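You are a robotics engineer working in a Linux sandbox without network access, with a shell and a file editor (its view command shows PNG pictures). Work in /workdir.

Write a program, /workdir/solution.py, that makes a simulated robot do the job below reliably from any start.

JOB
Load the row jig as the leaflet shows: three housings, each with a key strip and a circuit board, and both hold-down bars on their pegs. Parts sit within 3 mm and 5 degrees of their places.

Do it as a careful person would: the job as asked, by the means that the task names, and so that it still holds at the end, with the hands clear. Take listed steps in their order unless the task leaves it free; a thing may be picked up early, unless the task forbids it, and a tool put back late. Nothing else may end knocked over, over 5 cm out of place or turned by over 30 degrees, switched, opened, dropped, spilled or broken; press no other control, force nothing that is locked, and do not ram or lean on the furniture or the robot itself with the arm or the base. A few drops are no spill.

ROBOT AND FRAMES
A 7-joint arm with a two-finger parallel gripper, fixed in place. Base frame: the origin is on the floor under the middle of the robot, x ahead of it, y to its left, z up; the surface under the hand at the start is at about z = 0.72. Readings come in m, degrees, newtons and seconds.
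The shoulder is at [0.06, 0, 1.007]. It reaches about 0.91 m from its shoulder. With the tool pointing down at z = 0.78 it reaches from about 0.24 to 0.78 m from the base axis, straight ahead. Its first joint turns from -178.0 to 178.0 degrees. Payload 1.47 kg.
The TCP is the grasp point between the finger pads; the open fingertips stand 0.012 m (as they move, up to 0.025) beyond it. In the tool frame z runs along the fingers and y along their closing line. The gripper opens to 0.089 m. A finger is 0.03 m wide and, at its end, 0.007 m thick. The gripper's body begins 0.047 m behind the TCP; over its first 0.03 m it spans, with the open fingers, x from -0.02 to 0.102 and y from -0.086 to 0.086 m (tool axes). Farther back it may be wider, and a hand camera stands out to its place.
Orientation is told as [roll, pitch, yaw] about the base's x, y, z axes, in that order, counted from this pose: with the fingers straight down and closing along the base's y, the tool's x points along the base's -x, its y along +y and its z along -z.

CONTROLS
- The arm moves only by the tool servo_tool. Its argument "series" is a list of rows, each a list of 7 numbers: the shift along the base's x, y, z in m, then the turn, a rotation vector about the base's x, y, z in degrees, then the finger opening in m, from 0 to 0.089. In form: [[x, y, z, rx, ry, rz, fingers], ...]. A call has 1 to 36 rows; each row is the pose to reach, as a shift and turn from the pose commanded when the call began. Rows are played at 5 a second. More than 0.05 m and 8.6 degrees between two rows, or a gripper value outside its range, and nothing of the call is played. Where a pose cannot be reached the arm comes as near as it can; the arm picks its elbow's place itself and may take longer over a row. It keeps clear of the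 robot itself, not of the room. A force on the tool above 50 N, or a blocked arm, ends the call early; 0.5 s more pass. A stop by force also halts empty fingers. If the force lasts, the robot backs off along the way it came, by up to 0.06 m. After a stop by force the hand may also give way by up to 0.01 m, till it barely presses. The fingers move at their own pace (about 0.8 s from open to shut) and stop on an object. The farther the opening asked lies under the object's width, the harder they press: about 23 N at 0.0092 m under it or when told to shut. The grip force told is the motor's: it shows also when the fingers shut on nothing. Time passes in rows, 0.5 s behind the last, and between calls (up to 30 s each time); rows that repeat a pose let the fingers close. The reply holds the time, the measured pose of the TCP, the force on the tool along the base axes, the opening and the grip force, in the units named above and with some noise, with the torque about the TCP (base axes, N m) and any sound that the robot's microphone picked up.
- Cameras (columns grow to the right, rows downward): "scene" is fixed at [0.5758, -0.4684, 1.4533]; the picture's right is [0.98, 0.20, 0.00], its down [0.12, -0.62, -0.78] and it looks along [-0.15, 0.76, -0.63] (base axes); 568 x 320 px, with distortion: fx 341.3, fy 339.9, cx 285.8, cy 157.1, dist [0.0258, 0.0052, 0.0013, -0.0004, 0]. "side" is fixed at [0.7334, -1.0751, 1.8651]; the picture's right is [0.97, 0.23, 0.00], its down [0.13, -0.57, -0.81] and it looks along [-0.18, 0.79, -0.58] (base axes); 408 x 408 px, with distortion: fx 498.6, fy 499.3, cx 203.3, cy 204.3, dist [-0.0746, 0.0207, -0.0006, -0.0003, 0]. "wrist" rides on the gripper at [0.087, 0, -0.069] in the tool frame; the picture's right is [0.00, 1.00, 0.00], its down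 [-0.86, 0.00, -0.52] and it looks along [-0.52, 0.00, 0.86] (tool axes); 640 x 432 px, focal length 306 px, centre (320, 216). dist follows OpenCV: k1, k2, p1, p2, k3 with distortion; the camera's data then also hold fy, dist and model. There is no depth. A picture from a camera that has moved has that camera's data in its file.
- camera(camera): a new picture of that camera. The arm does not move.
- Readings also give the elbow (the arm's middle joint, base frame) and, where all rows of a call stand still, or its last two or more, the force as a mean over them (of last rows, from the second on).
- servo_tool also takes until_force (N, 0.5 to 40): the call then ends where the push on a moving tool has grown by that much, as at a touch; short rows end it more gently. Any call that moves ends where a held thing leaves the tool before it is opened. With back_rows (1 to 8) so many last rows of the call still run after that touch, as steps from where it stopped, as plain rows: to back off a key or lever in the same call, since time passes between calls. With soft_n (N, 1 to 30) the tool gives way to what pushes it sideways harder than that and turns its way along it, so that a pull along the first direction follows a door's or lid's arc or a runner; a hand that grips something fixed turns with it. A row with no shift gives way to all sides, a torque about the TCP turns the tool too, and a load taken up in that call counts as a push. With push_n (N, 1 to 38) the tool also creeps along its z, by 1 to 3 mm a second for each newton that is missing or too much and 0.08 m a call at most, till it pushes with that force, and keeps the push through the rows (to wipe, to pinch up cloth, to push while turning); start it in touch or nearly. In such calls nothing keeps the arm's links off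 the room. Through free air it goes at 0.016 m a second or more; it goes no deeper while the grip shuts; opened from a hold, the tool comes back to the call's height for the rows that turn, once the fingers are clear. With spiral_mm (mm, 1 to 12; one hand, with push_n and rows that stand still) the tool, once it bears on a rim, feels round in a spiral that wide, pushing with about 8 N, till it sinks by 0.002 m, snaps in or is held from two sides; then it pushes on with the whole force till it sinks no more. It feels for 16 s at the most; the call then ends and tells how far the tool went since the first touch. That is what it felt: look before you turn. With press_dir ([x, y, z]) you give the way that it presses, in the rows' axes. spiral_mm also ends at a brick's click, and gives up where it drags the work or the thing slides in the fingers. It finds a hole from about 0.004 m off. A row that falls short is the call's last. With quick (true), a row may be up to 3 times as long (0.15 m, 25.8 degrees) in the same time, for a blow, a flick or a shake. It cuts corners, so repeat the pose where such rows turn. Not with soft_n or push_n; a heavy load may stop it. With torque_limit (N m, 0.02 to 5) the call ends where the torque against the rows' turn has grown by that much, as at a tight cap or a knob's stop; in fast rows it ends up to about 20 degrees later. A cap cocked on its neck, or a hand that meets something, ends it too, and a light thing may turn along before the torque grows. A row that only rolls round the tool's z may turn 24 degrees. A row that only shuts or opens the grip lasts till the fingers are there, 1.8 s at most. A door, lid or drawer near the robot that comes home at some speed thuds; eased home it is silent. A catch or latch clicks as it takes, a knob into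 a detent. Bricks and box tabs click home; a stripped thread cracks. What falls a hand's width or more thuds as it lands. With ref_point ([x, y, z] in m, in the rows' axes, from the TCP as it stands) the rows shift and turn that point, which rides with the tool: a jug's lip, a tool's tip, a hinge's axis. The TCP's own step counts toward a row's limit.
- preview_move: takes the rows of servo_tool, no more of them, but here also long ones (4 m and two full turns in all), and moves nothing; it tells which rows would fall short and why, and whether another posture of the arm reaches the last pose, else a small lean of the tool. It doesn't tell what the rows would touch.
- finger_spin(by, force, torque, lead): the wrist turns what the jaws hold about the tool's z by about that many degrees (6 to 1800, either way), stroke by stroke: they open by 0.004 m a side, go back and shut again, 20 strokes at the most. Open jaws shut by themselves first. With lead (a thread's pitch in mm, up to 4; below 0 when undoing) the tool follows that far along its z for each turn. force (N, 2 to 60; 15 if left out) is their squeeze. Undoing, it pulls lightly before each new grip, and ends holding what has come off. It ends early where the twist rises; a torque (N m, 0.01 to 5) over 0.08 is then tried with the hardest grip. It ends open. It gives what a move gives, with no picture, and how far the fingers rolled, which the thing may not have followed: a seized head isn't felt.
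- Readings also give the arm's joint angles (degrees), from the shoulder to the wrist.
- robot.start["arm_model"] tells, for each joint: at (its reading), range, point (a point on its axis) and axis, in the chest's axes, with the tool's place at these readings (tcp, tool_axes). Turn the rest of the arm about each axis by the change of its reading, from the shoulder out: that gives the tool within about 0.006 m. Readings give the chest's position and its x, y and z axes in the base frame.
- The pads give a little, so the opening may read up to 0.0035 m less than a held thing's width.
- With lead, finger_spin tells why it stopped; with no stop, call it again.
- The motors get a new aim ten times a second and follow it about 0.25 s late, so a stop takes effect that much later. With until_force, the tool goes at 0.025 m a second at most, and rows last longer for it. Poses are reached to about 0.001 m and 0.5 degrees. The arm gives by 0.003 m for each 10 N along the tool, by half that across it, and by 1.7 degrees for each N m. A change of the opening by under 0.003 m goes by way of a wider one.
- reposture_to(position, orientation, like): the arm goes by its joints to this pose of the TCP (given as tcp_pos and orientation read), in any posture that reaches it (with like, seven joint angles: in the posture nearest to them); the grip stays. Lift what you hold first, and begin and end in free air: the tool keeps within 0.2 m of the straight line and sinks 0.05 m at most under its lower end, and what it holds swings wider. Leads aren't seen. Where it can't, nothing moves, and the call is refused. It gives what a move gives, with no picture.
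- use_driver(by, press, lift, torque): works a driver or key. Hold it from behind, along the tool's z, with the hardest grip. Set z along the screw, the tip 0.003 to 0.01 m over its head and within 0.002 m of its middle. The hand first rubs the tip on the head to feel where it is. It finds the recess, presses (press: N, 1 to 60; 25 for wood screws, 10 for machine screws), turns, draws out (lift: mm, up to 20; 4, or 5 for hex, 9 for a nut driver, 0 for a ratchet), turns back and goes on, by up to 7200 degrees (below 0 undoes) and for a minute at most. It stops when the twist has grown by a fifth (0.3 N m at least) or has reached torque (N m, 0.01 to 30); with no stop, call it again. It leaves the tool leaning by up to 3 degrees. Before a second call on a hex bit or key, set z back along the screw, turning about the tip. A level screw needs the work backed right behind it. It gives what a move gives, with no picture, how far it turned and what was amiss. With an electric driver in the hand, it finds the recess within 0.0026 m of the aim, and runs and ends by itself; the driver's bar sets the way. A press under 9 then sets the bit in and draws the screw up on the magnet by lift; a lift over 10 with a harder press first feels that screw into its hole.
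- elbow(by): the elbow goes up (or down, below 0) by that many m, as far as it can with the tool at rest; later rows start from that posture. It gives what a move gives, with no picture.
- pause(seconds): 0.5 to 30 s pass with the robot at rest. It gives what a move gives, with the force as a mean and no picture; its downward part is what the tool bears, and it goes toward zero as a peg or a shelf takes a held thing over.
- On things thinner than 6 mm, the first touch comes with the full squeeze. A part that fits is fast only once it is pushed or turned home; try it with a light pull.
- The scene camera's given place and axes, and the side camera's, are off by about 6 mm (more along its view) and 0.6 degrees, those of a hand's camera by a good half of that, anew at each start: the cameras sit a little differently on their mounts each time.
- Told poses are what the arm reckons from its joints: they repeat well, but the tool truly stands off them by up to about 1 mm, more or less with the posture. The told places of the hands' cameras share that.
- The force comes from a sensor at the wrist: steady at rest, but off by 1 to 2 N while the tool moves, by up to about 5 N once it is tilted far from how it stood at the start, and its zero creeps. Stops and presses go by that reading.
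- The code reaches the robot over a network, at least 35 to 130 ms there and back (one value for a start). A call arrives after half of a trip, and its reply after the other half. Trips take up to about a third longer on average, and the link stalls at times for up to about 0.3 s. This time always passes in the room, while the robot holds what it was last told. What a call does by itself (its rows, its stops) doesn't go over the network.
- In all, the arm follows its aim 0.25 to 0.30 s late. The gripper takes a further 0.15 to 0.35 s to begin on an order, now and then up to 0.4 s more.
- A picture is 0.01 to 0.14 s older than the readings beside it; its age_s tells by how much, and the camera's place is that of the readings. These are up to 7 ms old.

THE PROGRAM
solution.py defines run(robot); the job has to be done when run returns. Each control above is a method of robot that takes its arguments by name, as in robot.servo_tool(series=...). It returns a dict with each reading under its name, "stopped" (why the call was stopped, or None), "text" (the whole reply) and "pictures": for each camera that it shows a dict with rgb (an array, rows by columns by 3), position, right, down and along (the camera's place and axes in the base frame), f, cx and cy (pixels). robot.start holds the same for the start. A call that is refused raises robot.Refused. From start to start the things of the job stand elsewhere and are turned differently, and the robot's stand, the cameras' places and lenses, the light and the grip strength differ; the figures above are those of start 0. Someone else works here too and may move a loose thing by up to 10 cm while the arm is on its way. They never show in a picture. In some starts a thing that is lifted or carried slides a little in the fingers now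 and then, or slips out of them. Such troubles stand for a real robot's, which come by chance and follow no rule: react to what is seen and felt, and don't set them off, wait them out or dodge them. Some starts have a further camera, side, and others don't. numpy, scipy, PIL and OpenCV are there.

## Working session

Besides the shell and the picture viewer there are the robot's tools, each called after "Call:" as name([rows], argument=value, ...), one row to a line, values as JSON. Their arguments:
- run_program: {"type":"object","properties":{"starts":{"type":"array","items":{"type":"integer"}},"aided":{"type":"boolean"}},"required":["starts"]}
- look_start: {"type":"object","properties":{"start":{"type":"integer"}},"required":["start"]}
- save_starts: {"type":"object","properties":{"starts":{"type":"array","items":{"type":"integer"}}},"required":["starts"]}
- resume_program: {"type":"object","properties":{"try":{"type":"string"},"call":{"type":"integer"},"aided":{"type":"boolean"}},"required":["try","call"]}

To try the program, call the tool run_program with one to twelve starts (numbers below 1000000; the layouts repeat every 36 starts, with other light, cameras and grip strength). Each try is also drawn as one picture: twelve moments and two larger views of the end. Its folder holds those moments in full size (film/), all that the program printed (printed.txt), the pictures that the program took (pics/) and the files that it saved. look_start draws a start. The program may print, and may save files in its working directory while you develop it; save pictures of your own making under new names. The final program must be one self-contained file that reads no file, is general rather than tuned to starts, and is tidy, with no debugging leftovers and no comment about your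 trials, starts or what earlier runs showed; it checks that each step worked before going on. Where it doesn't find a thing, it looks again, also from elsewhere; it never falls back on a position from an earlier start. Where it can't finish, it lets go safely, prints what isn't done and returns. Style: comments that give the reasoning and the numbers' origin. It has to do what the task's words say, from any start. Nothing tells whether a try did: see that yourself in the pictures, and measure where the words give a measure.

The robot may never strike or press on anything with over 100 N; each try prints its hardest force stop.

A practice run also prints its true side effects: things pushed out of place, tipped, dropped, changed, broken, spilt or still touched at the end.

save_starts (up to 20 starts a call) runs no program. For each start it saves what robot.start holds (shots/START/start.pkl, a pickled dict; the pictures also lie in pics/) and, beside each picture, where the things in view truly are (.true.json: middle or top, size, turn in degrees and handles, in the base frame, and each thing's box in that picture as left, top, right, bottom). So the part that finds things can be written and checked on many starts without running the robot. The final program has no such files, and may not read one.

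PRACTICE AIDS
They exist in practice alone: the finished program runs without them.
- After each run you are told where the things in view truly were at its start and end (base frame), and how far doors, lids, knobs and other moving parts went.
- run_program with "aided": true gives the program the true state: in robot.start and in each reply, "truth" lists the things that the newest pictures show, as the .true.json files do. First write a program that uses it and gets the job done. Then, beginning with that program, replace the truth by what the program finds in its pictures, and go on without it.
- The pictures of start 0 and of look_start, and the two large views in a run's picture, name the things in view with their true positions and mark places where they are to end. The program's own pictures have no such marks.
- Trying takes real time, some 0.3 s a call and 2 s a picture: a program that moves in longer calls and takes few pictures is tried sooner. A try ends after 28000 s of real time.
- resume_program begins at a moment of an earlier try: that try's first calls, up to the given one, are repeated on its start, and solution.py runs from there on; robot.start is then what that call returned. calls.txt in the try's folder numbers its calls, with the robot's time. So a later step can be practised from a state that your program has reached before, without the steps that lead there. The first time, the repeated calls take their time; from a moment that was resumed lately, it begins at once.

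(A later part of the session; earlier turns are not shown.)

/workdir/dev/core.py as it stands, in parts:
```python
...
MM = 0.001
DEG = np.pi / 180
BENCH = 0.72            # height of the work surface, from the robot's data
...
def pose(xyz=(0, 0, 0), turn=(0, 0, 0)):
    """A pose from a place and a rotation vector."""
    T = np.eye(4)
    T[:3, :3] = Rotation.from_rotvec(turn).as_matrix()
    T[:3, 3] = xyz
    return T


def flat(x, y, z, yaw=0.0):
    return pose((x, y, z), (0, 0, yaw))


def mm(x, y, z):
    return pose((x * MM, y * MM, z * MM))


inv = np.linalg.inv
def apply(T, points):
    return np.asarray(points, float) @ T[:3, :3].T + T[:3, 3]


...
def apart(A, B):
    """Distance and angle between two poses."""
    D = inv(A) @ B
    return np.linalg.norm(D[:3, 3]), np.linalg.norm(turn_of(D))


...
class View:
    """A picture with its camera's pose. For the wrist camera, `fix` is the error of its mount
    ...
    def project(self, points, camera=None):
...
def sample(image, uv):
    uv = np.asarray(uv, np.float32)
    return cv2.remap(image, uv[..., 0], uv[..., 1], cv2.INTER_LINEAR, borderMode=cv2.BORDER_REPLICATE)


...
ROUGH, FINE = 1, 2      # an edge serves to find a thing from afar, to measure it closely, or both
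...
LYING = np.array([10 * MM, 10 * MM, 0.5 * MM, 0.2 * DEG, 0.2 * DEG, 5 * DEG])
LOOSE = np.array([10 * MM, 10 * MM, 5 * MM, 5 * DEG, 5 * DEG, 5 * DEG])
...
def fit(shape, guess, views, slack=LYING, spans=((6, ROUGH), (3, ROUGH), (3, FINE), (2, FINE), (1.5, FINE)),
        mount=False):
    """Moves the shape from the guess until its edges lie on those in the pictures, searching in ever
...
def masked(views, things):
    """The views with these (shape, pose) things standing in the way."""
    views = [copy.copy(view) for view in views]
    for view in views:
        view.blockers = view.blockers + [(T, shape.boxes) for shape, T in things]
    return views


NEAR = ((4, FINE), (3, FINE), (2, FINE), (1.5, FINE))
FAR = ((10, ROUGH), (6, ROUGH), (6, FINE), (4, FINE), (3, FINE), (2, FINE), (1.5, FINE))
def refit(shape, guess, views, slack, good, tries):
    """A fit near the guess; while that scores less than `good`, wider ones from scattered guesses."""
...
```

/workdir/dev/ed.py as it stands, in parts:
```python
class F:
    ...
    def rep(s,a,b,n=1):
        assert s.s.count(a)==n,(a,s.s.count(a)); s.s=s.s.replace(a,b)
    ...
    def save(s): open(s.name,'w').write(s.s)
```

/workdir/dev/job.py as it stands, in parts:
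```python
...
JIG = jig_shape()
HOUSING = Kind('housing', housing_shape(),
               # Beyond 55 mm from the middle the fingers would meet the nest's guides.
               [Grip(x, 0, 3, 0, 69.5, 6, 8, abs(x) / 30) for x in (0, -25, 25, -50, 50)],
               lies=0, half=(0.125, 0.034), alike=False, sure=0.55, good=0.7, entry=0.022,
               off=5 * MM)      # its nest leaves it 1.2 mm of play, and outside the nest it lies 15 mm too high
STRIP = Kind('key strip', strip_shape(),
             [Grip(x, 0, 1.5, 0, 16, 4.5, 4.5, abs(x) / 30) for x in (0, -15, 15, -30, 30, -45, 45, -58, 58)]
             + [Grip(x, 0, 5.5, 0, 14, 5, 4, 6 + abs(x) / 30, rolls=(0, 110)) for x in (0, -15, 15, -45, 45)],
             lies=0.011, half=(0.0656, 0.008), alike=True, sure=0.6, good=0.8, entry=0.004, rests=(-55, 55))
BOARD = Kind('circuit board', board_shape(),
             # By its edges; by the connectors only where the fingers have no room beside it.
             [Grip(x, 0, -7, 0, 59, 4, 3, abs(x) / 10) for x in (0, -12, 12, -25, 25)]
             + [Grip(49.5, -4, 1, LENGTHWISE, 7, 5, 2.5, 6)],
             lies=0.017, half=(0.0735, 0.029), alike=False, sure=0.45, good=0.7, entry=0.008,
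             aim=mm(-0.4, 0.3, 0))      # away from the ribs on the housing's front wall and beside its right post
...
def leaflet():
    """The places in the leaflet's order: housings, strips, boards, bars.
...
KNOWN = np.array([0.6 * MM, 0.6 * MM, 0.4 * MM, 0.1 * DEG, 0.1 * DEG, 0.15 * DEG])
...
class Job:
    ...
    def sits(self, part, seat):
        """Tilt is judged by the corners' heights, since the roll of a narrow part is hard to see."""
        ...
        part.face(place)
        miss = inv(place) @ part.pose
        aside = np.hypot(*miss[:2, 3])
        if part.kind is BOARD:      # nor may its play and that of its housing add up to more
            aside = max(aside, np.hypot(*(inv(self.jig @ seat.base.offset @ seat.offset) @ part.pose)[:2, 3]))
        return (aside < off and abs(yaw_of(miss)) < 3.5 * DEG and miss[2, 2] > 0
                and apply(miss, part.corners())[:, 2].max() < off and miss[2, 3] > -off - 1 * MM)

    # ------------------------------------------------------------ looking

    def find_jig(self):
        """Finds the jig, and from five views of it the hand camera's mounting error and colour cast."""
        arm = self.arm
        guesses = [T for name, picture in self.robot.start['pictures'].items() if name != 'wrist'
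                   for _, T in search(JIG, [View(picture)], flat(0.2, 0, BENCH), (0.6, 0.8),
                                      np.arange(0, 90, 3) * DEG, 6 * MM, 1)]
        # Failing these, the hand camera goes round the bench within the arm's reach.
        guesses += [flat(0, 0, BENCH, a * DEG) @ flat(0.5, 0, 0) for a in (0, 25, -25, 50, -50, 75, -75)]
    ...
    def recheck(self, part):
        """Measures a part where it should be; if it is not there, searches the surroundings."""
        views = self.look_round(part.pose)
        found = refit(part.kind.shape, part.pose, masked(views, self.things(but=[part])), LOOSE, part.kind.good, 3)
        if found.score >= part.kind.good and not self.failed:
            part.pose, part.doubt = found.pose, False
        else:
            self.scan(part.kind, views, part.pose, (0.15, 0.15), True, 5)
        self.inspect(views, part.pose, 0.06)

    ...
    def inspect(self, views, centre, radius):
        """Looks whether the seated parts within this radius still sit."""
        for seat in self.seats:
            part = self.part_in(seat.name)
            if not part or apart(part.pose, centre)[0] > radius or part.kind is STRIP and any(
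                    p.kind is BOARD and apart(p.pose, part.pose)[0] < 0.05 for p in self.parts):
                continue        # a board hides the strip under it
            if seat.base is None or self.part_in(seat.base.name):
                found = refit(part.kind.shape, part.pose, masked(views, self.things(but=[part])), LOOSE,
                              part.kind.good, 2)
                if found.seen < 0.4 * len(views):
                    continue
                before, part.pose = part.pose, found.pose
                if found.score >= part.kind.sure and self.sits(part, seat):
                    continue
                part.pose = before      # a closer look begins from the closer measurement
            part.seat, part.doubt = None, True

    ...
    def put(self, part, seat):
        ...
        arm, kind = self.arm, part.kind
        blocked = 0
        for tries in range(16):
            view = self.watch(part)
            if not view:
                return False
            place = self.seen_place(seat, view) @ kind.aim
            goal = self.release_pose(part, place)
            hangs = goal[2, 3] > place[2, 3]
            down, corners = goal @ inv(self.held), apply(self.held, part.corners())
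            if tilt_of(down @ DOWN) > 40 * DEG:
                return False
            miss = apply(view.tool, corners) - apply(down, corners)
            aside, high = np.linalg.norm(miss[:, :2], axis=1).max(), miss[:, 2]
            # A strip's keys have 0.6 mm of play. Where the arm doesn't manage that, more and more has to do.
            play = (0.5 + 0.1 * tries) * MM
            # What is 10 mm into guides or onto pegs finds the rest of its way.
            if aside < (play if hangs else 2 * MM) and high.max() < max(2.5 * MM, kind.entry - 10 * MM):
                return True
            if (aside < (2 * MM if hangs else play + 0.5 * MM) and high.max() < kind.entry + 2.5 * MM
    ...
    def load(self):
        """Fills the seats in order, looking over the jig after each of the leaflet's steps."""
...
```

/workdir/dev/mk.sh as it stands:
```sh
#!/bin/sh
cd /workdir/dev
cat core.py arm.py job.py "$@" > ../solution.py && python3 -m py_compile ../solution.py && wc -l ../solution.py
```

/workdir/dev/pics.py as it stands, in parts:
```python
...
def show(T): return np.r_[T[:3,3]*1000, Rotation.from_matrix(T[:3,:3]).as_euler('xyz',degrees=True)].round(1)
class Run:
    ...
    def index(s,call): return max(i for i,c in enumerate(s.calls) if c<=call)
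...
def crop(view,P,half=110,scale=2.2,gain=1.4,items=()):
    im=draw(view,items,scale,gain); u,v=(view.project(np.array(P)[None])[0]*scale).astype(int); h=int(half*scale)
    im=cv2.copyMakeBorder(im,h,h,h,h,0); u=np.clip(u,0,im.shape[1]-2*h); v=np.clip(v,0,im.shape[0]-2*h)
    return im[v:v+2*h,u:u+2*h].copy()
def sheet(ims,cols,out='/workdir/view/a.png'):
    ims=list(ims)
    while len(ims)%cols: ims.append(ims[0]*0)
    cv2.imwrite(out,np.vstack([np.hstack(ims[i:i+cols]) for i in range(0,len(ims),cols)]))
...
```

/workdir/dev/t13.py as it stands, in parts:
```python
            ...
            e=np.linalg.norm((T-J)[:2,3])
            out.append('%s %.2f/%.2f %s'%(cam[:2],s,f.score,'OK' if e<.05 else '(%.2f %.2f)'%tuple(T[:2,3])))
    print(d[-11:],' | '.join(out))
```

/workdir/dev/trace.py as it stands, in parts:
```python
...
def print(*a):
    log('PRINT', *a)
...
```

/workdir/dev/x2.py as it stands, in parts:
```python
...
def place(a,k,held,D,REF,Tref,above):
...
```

View /workdir/runs/051_start234/film.png

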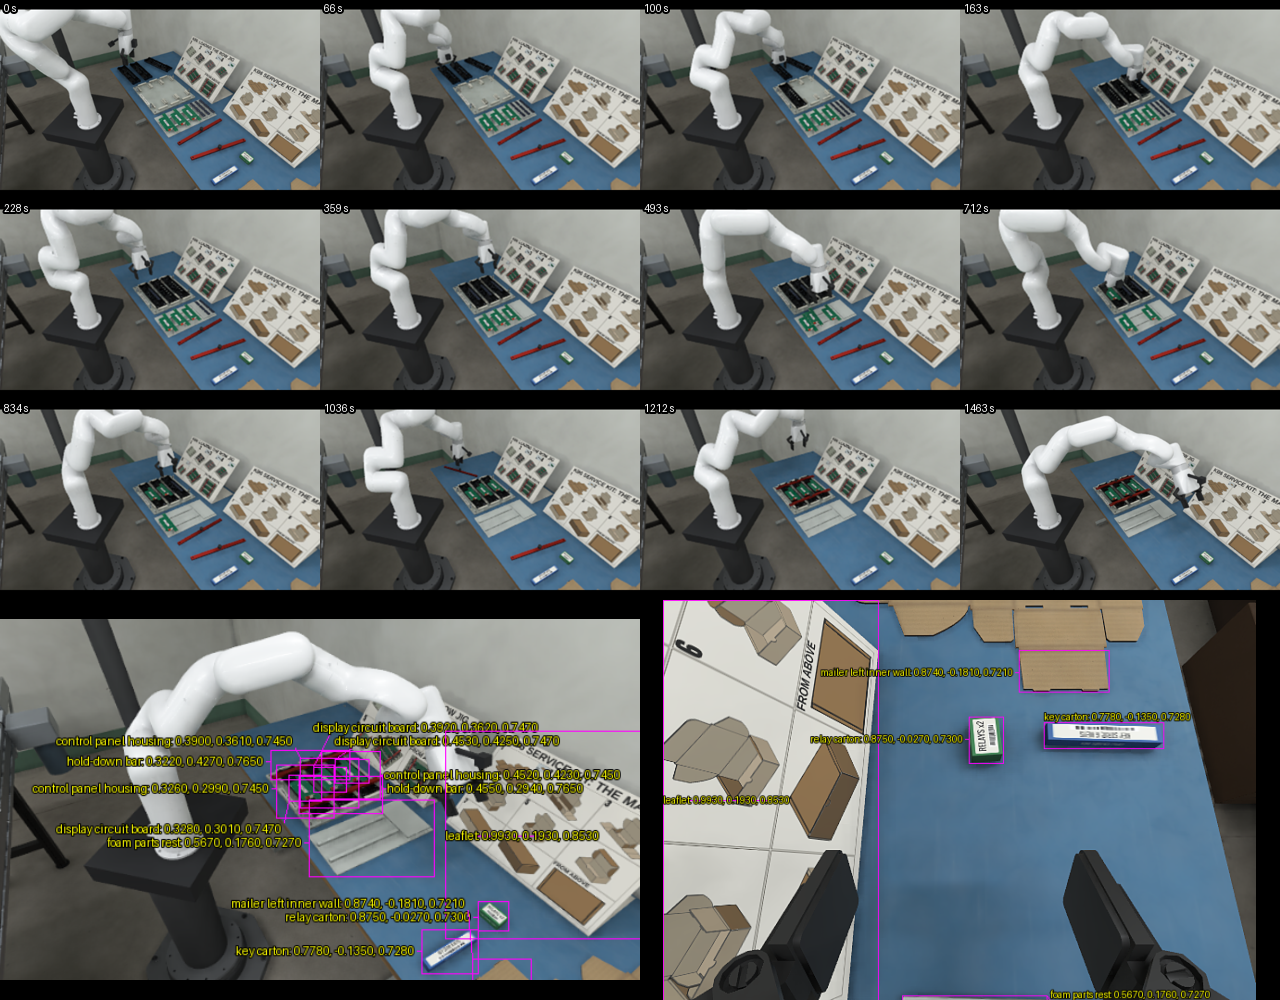

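```bash
cd /workdir/runs/051_start234; ls; ls pics | wc -l; ls pics | tail -20; tail -130 calls.txt | cut -c1-170; cat ../../dev/trace.py
```

```text
calls.txt
film
film.png
pics
printed.txt
solution.py
628
979_wrist.json
979_wrist.png
981_wrist.json
981_wrist.png
984_wrist.json
984_wrist.png
986_wrist.json
986_wrist.png
988_wrist.json
988_wrist.png
990_wrist.json
990_wrist.png
992_wrist.json
992_wrist.png
994_wrist.json
994_wrist.png
996_wrist.json
996_wrist.png
998_wrist.json
998_wrist.png
837 1137.0 s servo_tool
838 1137.1 s camera
839 1139.5 s servo_tool
840 1139.6 s camera
841 1141.6 s servo_tool
842 1141.6 s camera
843 1144.1 s servo_tool
844 1144.1 s camera
845 1146.1 s servo_tool
846 1146.2 s camera
847 1148.6 s servo_tool
848 1148.7 s camera
849 1150.6 s servo_tool
850 1150.7 s camera
851 1156.7 s servo_tool
852 1156.8 s camera
853 1158.2 s elbow
854 1160.1 s servo_tool
855 1160.2 s camera
856 1192.2 s servo_tool
857 1192.2 s camera
858 1194.2 s servo_tool
859 1194.3 s camera
860 1196.7 s servo_tool
861 1196.7 s camera
862 1198.7 s servo_tool
863 1198.8 s camera
864 1201.2 s servo_tool
865 1201.2 s camera
866 1203.2 s servo_tool
867 1203.3 s camera
868 1205.7 s servo_tool
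869 1205.8 s camera
870 1207.8 s servo_tool
871 1207.8 s camera
872 1210.3 s servo_tool
873 1210.3 s camera
874 1212.3 s servo_tool
875 1212.3 s camera
876 1218.6 s servo_tool
877 1218.6 s camera
878 1220.1 s elbow
879 1222.1 s servo_tool
880 1222.1 s camera
881 1253.1 s elbow
882 1257.3 s servo_tool
883 1257.4 s camera
884 1258.4 s servo_tool
885 1262.2 s servo_tool
886 1262.3 s camera
887 1264.3 s servo_tool
888 1264.3 s camera
889 1266.3 s servo_tool
890 1266.3 s camera
891 1278.2 s servo_tool
892 1278.2 s camera
893 1280.2 s servo_tool
894 1280.2 s camera
895 1282.7 s servo_tool
896 1282.7 s camera
897 1284.7 s servo_tool
898 1284.7 s camera
899 1287.2 s servo_tool
900 1287.2 s camera
901 1289.2 s servo_tool
902 1289.3 s camera
903 1291.7 s servo_tool
904 1291.8 s camera
905 1293.8 s servo_tool
906 1293.8 s camera
907 1296.3 s servo_tool
908 1296.3 s camera
909 1298.3 s servo_tool
910 1298.4 s camera
911 1304.4 s servo_tool
912 1304.4 s camera
913 1305.6 s elbow
914 1307.6 s servo_tool
915 1307.6 s camera
916 1339.6 s servo_tool
917 1339.6 s camera
918 1341.6 s servo_tool
919 1341.7 s camera
920 1344.1 s servo_tool
921 1344.2 s camera
922 1346.1 s servo_tool
923 1346.2 s camera
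924 1348.6 s servo_tool
925 1348.7 s camera
926 1350.7 s servo_tool
927 1350.7 s camera
928 1353.2 s servo_tool
929 1353.2 s camera
930 1355.2 s servo_tool
931 1355.3 s camera
932 1357.7 s servo_tool
933 1357.8 s camera
934 1359.8 s servo_tool
935 1359.8 s camera
936 1366.1 s servo_tool
937 1366.1 s camera
938 1367.3 s elbow
939 1369.3 s servo_tool
940 1369.4 s camera
941 1401.8 s servo_tool
942 1401.8 s camera
943 1403.8 s servo_tool
944 1403.9 s camera
945 1406.3 s servo_tool
946 1406.3 s camera
947 1408.5 s servo_tool
948 1408.6 s camera
949 1411.0 s servo_tool
950 1411.1 s camera
951 1413.1 s servo_tool
952 1413.1 s camera
953 1415.6 s servo_tool
954 1415.6 s camera
955 1417.8 s servo_tool
956 1417.8 s camera
957 1420.3 s servo_tool
958 1420.3 s camera
959 1422.3 s servo_tool
960 1422.4 s camera
961 1428.6 s servo_tool
962 1428.6 s camera
963 1429.9 s elbow
964 1431.9 s servo_tool
965 1432.0 s camera
966 1463.2 s servo_tool


# ======== dev tracing ========
import builtins, pickle, time as _time
_calls = [0]
_job = [None]
def log(*a):
    with open('log.txt', 'a') as f: f.write('[%d] ' % _calls[0] + ' '.join(map(str, a)) + '\n')
def print(*a):
    log('PRINT', *a)
def show(T):
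    return ' '.join('%.1f' % v for v in np.r_[T[:3,3]*1000, Rotation.from_matrix(T[:3,:3]).as_euler('xyz',degrees=True)])
def loc(T):
    j = _job[0].jig
    return '(' + show(T if j is None else inv(j) @ T) + ')'
def wrapm(cls, name, before=None, after=None):
    f = getattr(cls, name)
    def g(self, *a, **k):
        t = _time.process_time()
        if before: before(self, *a, **k)
        r = f(self, *a, **k)
        if after: after(self, r, _time.process_time() - t, *a, **k)
        return r
    setattr(cls, name, g)
_last = [None]
def _note(self, r, t, reply):
    _last[0] = reply
    if reply['stopped']: log('    STOP', reply['stopped'][:70], 'F', reply['contact_force'], 'g', reply['opening'], 'J', reply['joint angles'])
wrapm(Arm, 'note', after=_note)
class _R:
    def __init__(self, r): self._r = r; self.start = r.start; self.Refused = r.Refused
    def __getattr__(self, n):
        f = getattr(self._r, n)
        def g(**k):
            _calls[0] += 1
            r = f(**k)
            if n == 'elbow': log('    elbow J3', _last[0]['joint angles'][2], '->', r['joint angles'][2], r['stopped'])
            if n == 'camera':
                _pics.append(dict(call=_calls[0], opening=_job[0].arm.opening, truth=r.get('truth')))
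            return r
        return g
_pics = []
def _state(self):
    return dict(jig=self.jig, fix=self.arm.fix, gain=self.arm.gain, parts=[(p.kind.name, p.pose, p.seat, p.doubt) for p in self.parts],
                homes=[(k.name, T) for k, T in self.homes], held=self.held, width=self.width, call=_calls[0], npic=len(_pics))
_states = []
wrapm(Arm, 'swing', before=lambda s, T: log('    swing', 'J', s.joints.tolist()))
wrapm(Job, 'find_jig', after=lambda s, r, t: log('jig', r, r and show(s.jig), 'fix', show(s.arm.fix), s.arm.gain.round(2), 'cpu %.1f' % t))
def _scan0(s, kind, views, centre, half, heights, count):
    _states.append(dict(_state(s), what='scan', kind=kind.name, n=len(views), centre=centre, half=half, heights=heights))
def _scan(s, r, t, kind, views, centre, *a):
    log('  scan', kind.name, 'cpu %.1f' % t, [loc(p.pose) for p in s.parts if p.kind is kind and not p.seat])
wrapm(Job, 'scan', _scan0, _scan)
_refit = refit
_verbose = [False]
def refit(shape, guess, views, slack, good, tries):
    f = _refit(shape, guess, views, slack, good, tries)
    _sc.append(([k.name.split()[-1] for k in KINDS if k.shape is shape][0:1] or ['?'], f))
    if _verbose[0]: log('      fit %.2f seen %.2f' % (f.score, f.seen), loc(f.pose), 'd', show(inv(guess) @ f.pose))
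    return f
def _on(*a, **k): _verbose[0] = True
def _off(*a, **k): _verbose[0] = False
for _n in ('recheck', 'pick'): wrapm(Job, _n, _on)
wrapm(Job, 'scan', _off)
wrapm(Job, 'recheck', before=lambda s, p: log('  recheck', p.kind.name, loc(p.pose)))
wrapm(Job, 'inspect', before=_off)
_sc=[]
def _insp(s, r, t, *a):
    log('  inspect', ' '.join('%s%s:%.2f/%.1f' % (k[0][0:2], show(inv(s.jig) @ f.pose).split()[1], f.score, f.seen) for k, f in _sc), 'LOST' * any(p.seat is None and p in s._seated for p in s.parts))
wrapm(Job, 'inspect', lambda s, *a: (_sc.clear(), setattr(s, '_seated', [p for p in s.parts if p.seat])), _insp)
wrapm(Job, 'sweep', before=lambda s, k, repeat: log('sweep', repeat > 0))
def _fill0(s, seat, near):
    log('FILL', seat.name, 't', _last[0]['time_s']); _states.append(dict(_state(s), what='fill', seat=seat.name))
wrapm(Job, 'fill', _fill0, lambda s, r, t, seat, near: s.part_in(seat.name) and log('DONE', seat.name, show(inv(s.place_of(seat)) @ s.part_in(seat.name).pose)))
def _pick0(s, p, place): _states.append(dict(_state(s), what='pick'))
wrapm(Job, 'pick', _pick0)
wrapm(Job, 'choose_grip', after=lambda s, r, t, p, place: log('  grip', loc(p.pose), tuple(r[0])[:3], 'L' * (r[0].yaw > 0), r[0].rolls or '', show(r[1] @ DOWN), 'short %.1f' % (r[2] * 1000), 'stretch %.3f' % stretch(p.pose @ r[1])))
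def _watch0(s, p): _verbose[0] = False; s._h = s.held
def _watch(s, r, t, p): log('    watch', bool(r), loc(p.pose), 'slide', show(inv(s._h) @ s.held), 'g', s.arm.opening, 'J3,7', s.arm.joints[[2, 6]].tolist())
wrapm(Job, 'watch', _watch0, _watch)
wrapm(Job, 'put', after=lambda s, r, t, p, seat: log('  put', r, show(inv(s.place_of(seat)) @ p.pose)))
wrapm(Job, 'lay_aside', before=lambda s, p: log('  LAY ASIDE'))
wrapm(Job, 'turn_back', before=lambda s, p: log('  TURN from', '%.0f to %.0f' % (roll_of(p.pose) / DEG, least_roll(inv(s.held)) / DEG), 'g', s.width), after=lambda s, r, t, p: log('    turned', loc(p.pose), s.arm.joints.tolist()))
wrapm(Job, 'rub_home', before=lambda s, p, seat: (_on(), log('  RUB', show(inv(s.place_of(seat)) @ p.pose))))
_run = run
def run(robot):
    init = Job.__init__
    def i(self, r): init(self, r); _job[0] = self
    Job.__init__ = i
    try:
        _run(_R(robot))
    finally:
        log('end t', _last[0]['time_s'], 'cpu %.0f' % _time.process_time())
        builtins.print([l for l in open('log.txt') if 'PRINT' in l][-1:])
        pickle.dump(dict(states=_states, pics=_pics, end=_state(_job[0])), open('trace.pkl', 'wb'))
```

```bash
cd /workdir/runs/051_start234; ls pics | grep png | sort -n | tr '\n' ' '; echo; cat pics/998_wrist.json | head -c 900; echo; sed -n 790,838p calls.txt | tr '\n' ';'; cat ../../dev/pics.py
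```

```text
000_scene.png 000_side.png 000_wrist.png 002_wrist.png 005_wrist.png 008_wrist.png 010_wrist.png 014_wrist.png 016_wrist.png 020_wrist.png 023_wrist.png 026_wrist.png 028_wrist.png 031_wrist.png 036_wrist.png 042_wrist.png 045_wrist.png 048_wrist.png 051_wrist.png 058_wrist.png 060_wrist.png 063_wrist.png 065_wrist.png 071_wrist.png 074_wrist.png 076_wrist.png 078_wrist.png 085_wrist.png 088_wrist.png 090_wrist.png 092_wrist.png 098_wrist.png 103_wrist.png 105_wrist.png 107_wrist.png 110_wrist.png 116_wrist.png 118_wrist.png 131_wrist.png 134_wrist.png 136_wrist.png 143_wrist.png 145_wrist.png 147_wrist.png 149_wrist.png 151_wrist.png 154_wrist.png 156_wrist.png 162_wrist.png 164_wrist.png 167_wrist.png 169_wrist.png 175_wrist.png 177_wrist.png 180_wrist.png 182_wrist.png 187_wrist.png 190_wrist.png 192_wrist.png 205_wrist.png 211_wrist.png 213_wrist.png 215_wrist.png 218_wrist.png 225_wrist.png 227_wrist.png 230_wrist.png 232_wrist.png 237_wrist.png 240_wrist.png 242_wrist.png 250_wrist.png 263_wrist.png 276_wrist.png 282_wrist.png 284_wrist.png 286_wrist.png 288_wrist.png 291_wrist.png 293_wrist.png 295_wrist.png 300_wrist.png 305_wrist.png 307_wrist.png 309_wrist.png 311_wrist.png 316_wrist.png 318_wrist.png 324_wrist.png 326_wrist.png 333_wrist.png 340_wrist.png 342_wrist.png 344_wrist.png 349_wrist.png 351_wrist.png 354_wrist.png 356_wrist.png 361_wrist.png 363_wrist.png 365_wrist.png 367_wrist.png 373_wrist.png 375_wrist.png 378_wrist.png 387_wrist.png 389_wrist.png 391_wrist.png 393_wrist.png 398_wrist.png 402_wrist.png 405_wrist.png 407_wrist.png 409_wrist.png 414_wrist.png 416_wrist.png 418_wrist.png 420_wrist.png 426_wrist.png 428_wrist.png 437_wrist.png 439_wrist.png 442_wrist.png 444_wrist.png 452_wrist.png 454_wrist.png 457_wrist.png 462_wrist.png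 464_wrist.png 473_wrist.png 475_wrist.png 481_wrist.png 483_wrist.png 489_wrist.png 491_wrist.png 493_wrist.png 495_wrist.png 500_wrist.png 502_wrist.png 506_wrist.png 513_wrist.png 515_wrist.png 521_wrist.png 523_wrist.png 525_wrist.png 527_wrist.png 533_wrist.png 535_wrist.png 538_wrist.png 540_wrist.png 552_wrist.png 557_wrist.png 559_wrist.png 566_wrist.png 568_wrist.png 570_wrist.png 572_wrist.png 577_wrist.png 579_wrist.png 581_wrist.png 586_wrist.png 588_wrist.png 591_wrist.png 593_wrist.png 600_wrist.png 602_wrist.png 604_wrist.png 606_wrist.png 613_wrist.png 615_wrist.png 617_wrist.png 619_wrist.png 625_wrist.png 627_wrist.png 631_wrist.png 639_wrist.png 641_wrist.png 644_wrist.png 647_wrist.png 649_wrist.png 652_wrist.png 654_wrist.png 656_wrist.png 663_wrist.png 665_wrist.png 668_wrist.png 670_wrist.png 675_wrist.png 677_wrist.png 679_wrist.png 681_wrist.png 693_wrist.png 699_wrist.png 702_wrist.png 704_wrist.png 706_wrist.png 711_wrist.png 713_wrist.png 715_wrist.png 725_wrist.png 733_wrist.png 740_wrist.png 742_wrist.png 744_wrist.png 746_wrist.png 748_wrist.png 750_wrist.png 752_wrist.png 757_wrist.png 760_wrist.png 763_wrist.png 765_wrist.png 767_wrist.png 773_wrist.png 775_wrist.png 778_wrist.png 780_wrist.png 785_wrist.png 787_wrist.png 789_wrist.png 791_wrist.png 807_wrist.png 812_wrist.png 814_wrist.png 816_wrist.png 823_wrist.png 825_wrist.png 827_wrist.png 830_wrist.png 835_wrist.png 837_wrist.png 840_wrist.png 842_wrist.png 847_wrist.png 850_wrist.png 852_wrist.png 854_wrist.png 859_wrist.png 861_wrist.png 863_wrist.png 865_wrist.png 871_wrist.png 873_wrist.png 875_wrist.png 877_wrist.png 879_wrist.png 881_wrist.png 883_wrist.png 885_wrist.png 887_wrist.png 889_wrist.png 891_wrist.png 893_wrist.png 895_wrist.png 897_wrist.png 899_wrist.png 901_wrist.png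 903_wrist.png 905_wrist.png 908_wrist.png 910_wrist.png 913_wrist.png 915_wrist.png 917_wrist.png 919_wrist.png 921_wrist.png 923_wrist.png 925_wrist.png 927_wrist.png 929_wrist.png 931_wrist.png 934_wrist.png 936_wrist.png 939_wrist.png 942_wrist.png 945_wrist.png 947_wrist.png 949_wrist.png 952_wrist.png 954_wrist.png 956_wrist.png 958_wrist.png 960_wrist.png 962_wrist.png 964_wrist.png 966_wrist.png 968_wrist.png 970_wrist.png 972_wrist.png 975_wrist.png 977_wrist.png 979_wrist.png 981_wrist.png 984_wrist.png 986_wrist.png 988_wrist.png 990_wrist.png 992_wrist.png 994_wrist.png 996_wrist.png 998_wrist.png 1001_wrist.png 1003_wrist.png 1005_wrist.png 1007_wrist.png 1009_wrist.png 1011_wrist.png 1013_wrist.png 1015_wrist.png 1018_wrist.png 1020_wrist.png 1022_wrist.png 1024_wrist.png 1027_wrist.png 
{"position": [0.0707, 0.6066, 1.0439], "right": [0.7078, 0.7065, 0.0033], "down": [0.6835, -0.6835, -0.2562], "along": [-0.1788, 0.1835, -0.9666], "f": 305.7, "cx": 320.0, "cy": 216.0, "age_s": 0.043}
790 1062.9 s servo_tool;791 1063.0 s camera;792 1064.1 s elbow;793 1066.1 s servo_tool;794 1066.2 s camera;795 1068.1 s servo_tool;796 1068.2 s camera;797 1073.1 s servo_tool;798 1073.2 s camera;799 1075.8 s servo_tool;800 1077.9 s servo_tool;801 1079.3 s servo_tool;802 1080.9 s servo_tool;803 1081.0 s camera;804 1085.6 s servo_tool;805 1085.7 s camera;806 1086.9 s servo_tool;807 1087.0 s camera;808 1090.0 s servo_tool;809 1090.0 s camera;810 1091.4 s servo_tool;811 1092.8 s servo_tool;812 1094.0 s servo_tool;813 1097.8 s servo_tool;814 1097.8 s camera;815 1099.8 s servo_tool;816 1099.9 s camera;817 1101.9 s servo_tool;818 1101.9 s camera;819 1103.6 s servo_tool;820 1103.7 s camera;821 1105.7 s servo_tool;822 1105.7 s camera;823 1107.7 s servo_tool;824 1107.8 s camera;825 1110.3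 s servo_tool;826 1110.3 s camera;827 1112.3 s servo_tool;828 1112.3 s camera;829 1114.4 s servo_tool;830 1114.4 s camera;831 1130.5 s servo_tool;832 1130.5 s camera;833 1132.5 s servo_tool;834 1132.6 s camera;835 1135.0 s servo_tool;836 1135.0 s camera;837 1137.0 s servo_tool;838 1137.1 s camera;# helpers: the views of a traced run
import glob,pickle,sys
sys.path.insert(0,'/workdir/dev')
exec(open('/workdir/dev/core.py').read()+open('/workdir/dev/arm.py').read()+open('/workdir/dev/job.py').read())
import geo
np.set_printoptions(suppress=True,linewidth=200)
def show(T): return np.r_[T[:3,3]*1000, Rotation.from_matrix(T[:3,:3]).as_euler('xyz',degrees=True)].round(1)
class Run:
    def __init__(s,name):
        s.d=glob.glob(f'/workdir/runs/{name}')[0]; s.t=pickle.load(open(s.d+'/trace.pkl','rb'))
        s.files=[f[:-4] for f in sorted(glob.glob(s.d+'/pics/*_wrist.png'),key=lambda f:int(f.split('/')[-1].split('_')[0]))]
        s.files=s.files[len(s.files)-len(s.t['pics']):]
        s.calls=[p['call'] for p in s.t['pics']]; e=s.t['end']; s.J,s.fix,s.gain=e['jig'],e['fix'],e['gain']
    def index(s,call): return max(i for i,c in enumerate(s.calls) if c<=call)
    def view(s,i): return View(geo.load(s.files[i]),s.t['pics'][i]['opening'],s.fix,s.gain)
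    def views(s,call,n=1): i=s.index(call); return [s.view(k) for k in range(i-n+1,i+1)]
def draw(view, items, scale=2, gain=1.0):
    im=np.clip(view.rgb*gain,0,255).astype(np.uint8)[...,::-1]
    im=cv2.resize(im,None,fx=scale,fy=scale,interpolation=cv2.INTER_CUBIC)
    for shape,T in items:
        pts,normal,found,clear,_=match_edges(shape,T,view,1.5,FINE)
        for p,n,f,c in zip(view.project(apply(T,pts)),normal,found,clear):
            ok=c>0.3 and np.linalg.norm(p-f)<1
            q=(p+0.5)*scale-0.5; t=np.array([-n[1],n[0]])*2.5
            cv2.line(im,tuple(np.int32((q-t)*16)),tuple(np.int32((q+t)*16)),(0,255,255) if ok else (255,0,255),1,cv2.LINE_AA,4)
    return im
def crop(view,P,half=110,scale=2.2,gain=1.4,items=()):
    im=draw(view,items,scale,gain); u,v=(view.project(np.array(P)[None])[0]*scale).astype(int); h=int(half*scale)
    im=cv2.copyMakeBorder(im,h,h,h,h,0); u=np.clip(u,0,im.shape[1]-2*h); v=np.clip(v,0,im.shape[0]-2*h)
    return im[v:v+2*h,u:u+2*h].copy()
def sheet(ims,cols,out='/workdir/view/a.png'):
    ims=list(ims)
    while len(ims)%cols: ims.append(ims[0]*0)
    cv2.imwrite(out,np.vstack([np.hstack(ims[i:i+cols]) for i in range(0,len(ims),cols)]))
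if __name__=='__main__':
    # pics.py run:call[:u,v] ...
    ims=[]
    for a in sys.argv[1:]:
        a=a.split(':'); r=Run(a[0]); v=r.views(int(a[1]))[0]
        im=crop(v,apply(r.J,np.array([*map(float,a[2].split(',')),20])*MM)) if len(a)>2 else draw(v,[],0.8,1.25)
        cv2.putText(im,':'.join(a[:2]),(5,15),0,0.5,(0,255,255),1); ims.append(im)
    sheet(ims,min(3,len(ims)))
def near(run,calls,u,v,n=2,half=75,scale=2.6,gain=1.4,z=20):
    r=Run(run); P=apply(r.J,np.array([u,v,z])*MM); out=[]
    c=[(np.linalg.norm(r.view(i).camera[:3,3]-P),i) for i,k in enumerate(r.calls) if calls[0]<=k<=calls[1] and r.view(i).shows(P[None],40)[0]]
    for d,i in sorted(c)[:n]:
        im=crop(r.view(i),P,half=half,scale=scale,gain=gain); cv2.putText(im,f'{run}:{r.calls[i]}',(5,15),0,0.5,(0,255,255),1); out.append(im)
    return out
```

```bash
cd /workdir/dev; cat > t30.py <<'E'
from pics import *
d='/workdir/runs/051_start234'
calls=[int(l.split()[0]) for l in open(d+'/calls.txt') if l.split()[-1]=='camera']
files=[f[:-4] for f in sorted(glob.glob(d+'/pics/*_wrist.png'),key=lambda f:int(f.split('/')[-1].split('_')[0]))][1:]
print(len(calls),len(files))
V=lambda c,fix=np.eye(4),gain=(1,1,1): View(geo.load(files[calls.index(c)]),0.088,fix,gain)
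views=[V(c) for c in calls[:5]]
J=flat(0.39,0.361,BENCH,-45*DEG)
b=fit(JIG,J,views,LYING,((12,ROUGH),)+FAR,mount=True); J=b.pose; fix=inv(views[0].told)@views[0].camera
plate = apply(J, np.array(list(product(range(-50, 51, 10), range(-50, 101, 10), [10]))) * MM)
gain = 170 / np.median(sample(views[0].rgb, views[0].project(plate)[None])[0], 0)
print(b.score,show(J),show(fix),gain)
seats=leaflet()
things=[(s.kind.shape, J@(s.base.offset if s.base else np.eye(4))@s.offset) for s in seats]
ims=[]
for cs in ((820,822,824),(826,828,830)):
    vs=[V(c,fix,gain) for c in cs]
    seen=fit(JIG,J,masked(vs,things),2*KNOWN,NEAR); print('jig',seen.score,seen.seen)
    if seen.score>0.6:
        for v in vs: v.camera=J@inv(seen.pose)@v.camera
    for k,s in enumerate(seats):
        if s.kind is STRIP: continue
        mv=masked(vs,[(JIG,J)]+things[:k]+things[k+1:])
        f=refit(s.kind.shape,things[k][1],mv,LOOSE,s.kind.good,2)
        print(cs[0],s.name,'%.2f %.2f'%(f.score,f.seen),show(inv(things[k][1])@f.pose))
        if k==2: ims+=[crop(v,f.pose[:3,3],half=190,scale=1.6,gain=1.2,items=[(s.kind.shape,f.pose)]) for v in mv]
sheet(ims,3)
E
python3 t30.py
```

```text
311 311
0.9420689421712904 [388.2 360.8 720.2  -0.   -0.  -45. ] [-0.   0.8 -3.2 -0.1 -0.2  0.1] [1.0718617 1.0559006 1.0977528]
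jig 0.8290593132423092 1.453804347826087
820 front housing 0.72 1.35 [-1.  -0.5 -0.3 -0.2  0.2  0.1]
820 middle housing 0.72 1.50 [-0.5  0.3 -0.6  0.6 -0.  -0.2]
820 back housing 0.60 1.44 [-0.   0.9  0.3  2.5 -0.3  0.3]
820 front circuit board 0.76 2.83 [-1.   0.  -0.8 -1.6  0.7  0.1]
820 middle circuit board 0.76 3.00 [ 0.1  0.4 -0.3 -0.3  0.   0.9]
820 back circuit board 0.82 2.50 [-0.2  0.9 -0.8 -0.1  0.2  0.8]
820 left hold-down bar 0.91 2.23 [-0.6  0.4 -1.3 -0.6 -0.1  0. ]
820 right hold-down bar 0.94 1.95 [-0.6  0.5 -0.4  0.7 -0.2  0.4]
jig 0.8341578408535555 1.0244565217391304
826 front housing 0.68 0.79 [-1.1 -1.  -0.3  0.2  0.3 -0.1]
826 middle housing 0.72 1.06 [-0.6 -0.  -0.3  0.9  0.3 -0.3]
826 back housing 0.74 1.30 [-0.2 -0.7 -0.1  0.6 -0.   0.2]
826 front circuit board 0.71 1.88 [-0.5  0.4  0.2 -0.1 -0.1  0.2]
826 middle circuit board 0.77 2.69 [ 0.1 -0.1 -0.  -0.7  0.2  0.8]
826 back circuit board 0.83 3.00 [-0.1  0.2  0.2 -0.  -0.   0.6]
826 left hold-down bar 0.86 1.44 [-1.6  0.5 -0.6  0.6 -0.3 -0. ]
826 right hold-down bar 0.96 1.24 [-1.   0.2 -0.3 -0.4 -0.2  0.3]
```

```bash
cd /workdir/dev; cat > e4.py <<'E'
from ed import F
f=F('job.py')
f.rep('''            if not part or apart(part.pose, centre)[0] > radius or part.kind is STRIP and any(
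                    p.kind is BOARD and apart(p.pose, part.pose)[0] < 0.05 for p in self.parts):
                continue        # a board hides the strip under it
''','''            if not part or apart(part.pose, centre)[0] > radius or self.covered(part):
                continue
''')
f.rep('''    # ------------------------------------------------------------ looking
''','''    def covered(self, part):
        """A board hides the strip under it, and much of the housing. But as long as it lies on the housing's
        bosses, 16 mm up, it shows by its own place that the housing sits."""
        board = min((apart(p.pose, part.pose)[0] for p in self.parts if p.kind is BOARD), default=np.inf)
        return part.kind is STRIP and board < 0.05 or part.kind is HOUSING and board < 0.02

    # ------------------------------------------------------------ looking
''')
f.rep('''        if found.score >= part.kind.good and not self.failed:
            part.pose, part.doubt = found.pose, False
''','''        # A part that sat, and was not touched since, may be partly covered by now; a weaker fit will do for it.
        if found.score >= part.kind.good and not self.failed or found.score >= part.kind.sure and part.passed:
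            part.pose, part.doubt = found.pose, False
''')
f.rep('''            hangs = goal[2, 3] > place[2, 3]
''','''            hangs = goal[2, 3] > place[2, 3]
            if not hangs:       # what has met a rim is tried a little to either side, within its play
                goal = goal @ mm(0, (0, -0.6, -1.2, 0.6, 1.2)[blocked], 0)
''')
f.save()
E
cat ed.py; python3 e4.py; diff job.py job_v5.py; ./mk.sh trace.py
```

```text
class F:
    def __init__(s,name): s.name='/workdir/dev/'+name; s.s=open(s.name).read()
    def rep(s,a,b,n=1):
        assert s.s.count(a)==n,(a,s.s.count(a)); s.s=s.s.replace(a,b)
    def between(s,a,b,new):
        i=s.s.index(a); j=s.s.index(b,i); s.s=s.s[:i]+new+s.s[j:]
    def save(s): open(s.name,'w').write(s.s)
162,167d161
<     def covered(self, part):
<         """A board hides the strip under it, and much of the housing. But as long as it lies on the housing's
<         bosses, 16 mm up, it shows by its own place that the housing sits."""
<         board = min((apart(p.pose, part.pose)[0] for p in self.parts if p.kind is BOARD), default=np.inf)
<         return part.kind is STRIP and board < 0.05 or part.kind is HOUSING and board < 0.02
< 
281,282c275
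<         # A part that sat, and was not touched since, may be partly covered by now; a weaker fit will do for it.
<         if found.score >= part.kind.good and not self.failed or found.score >= part.kind.sure and part.passed:
---
>         if found.score >= part.kind.good and not self.failed:
306,307c299,301
<             if not part or apart(part.pose, centre)[0] > radius or self.covered(part):
<                 continue
---
>             if not part or apart(part.pose, centre)[0] > radius or part.kind is STRIP and any(
>                     p.kind is BOARD and apart(p.pose, part.pose)[0] < 0.05 for p in self.parts):
>                 continue        # a board hides the strip under it
499,500d492
<             if not hangs:       # what has met a rim is tried a little to either side, within its play
<                 goal = goal @ mm(0, (0, -0.6, -1.2, 0.6, 1.2)[blocked], 0)
1438 ../solution.py
```

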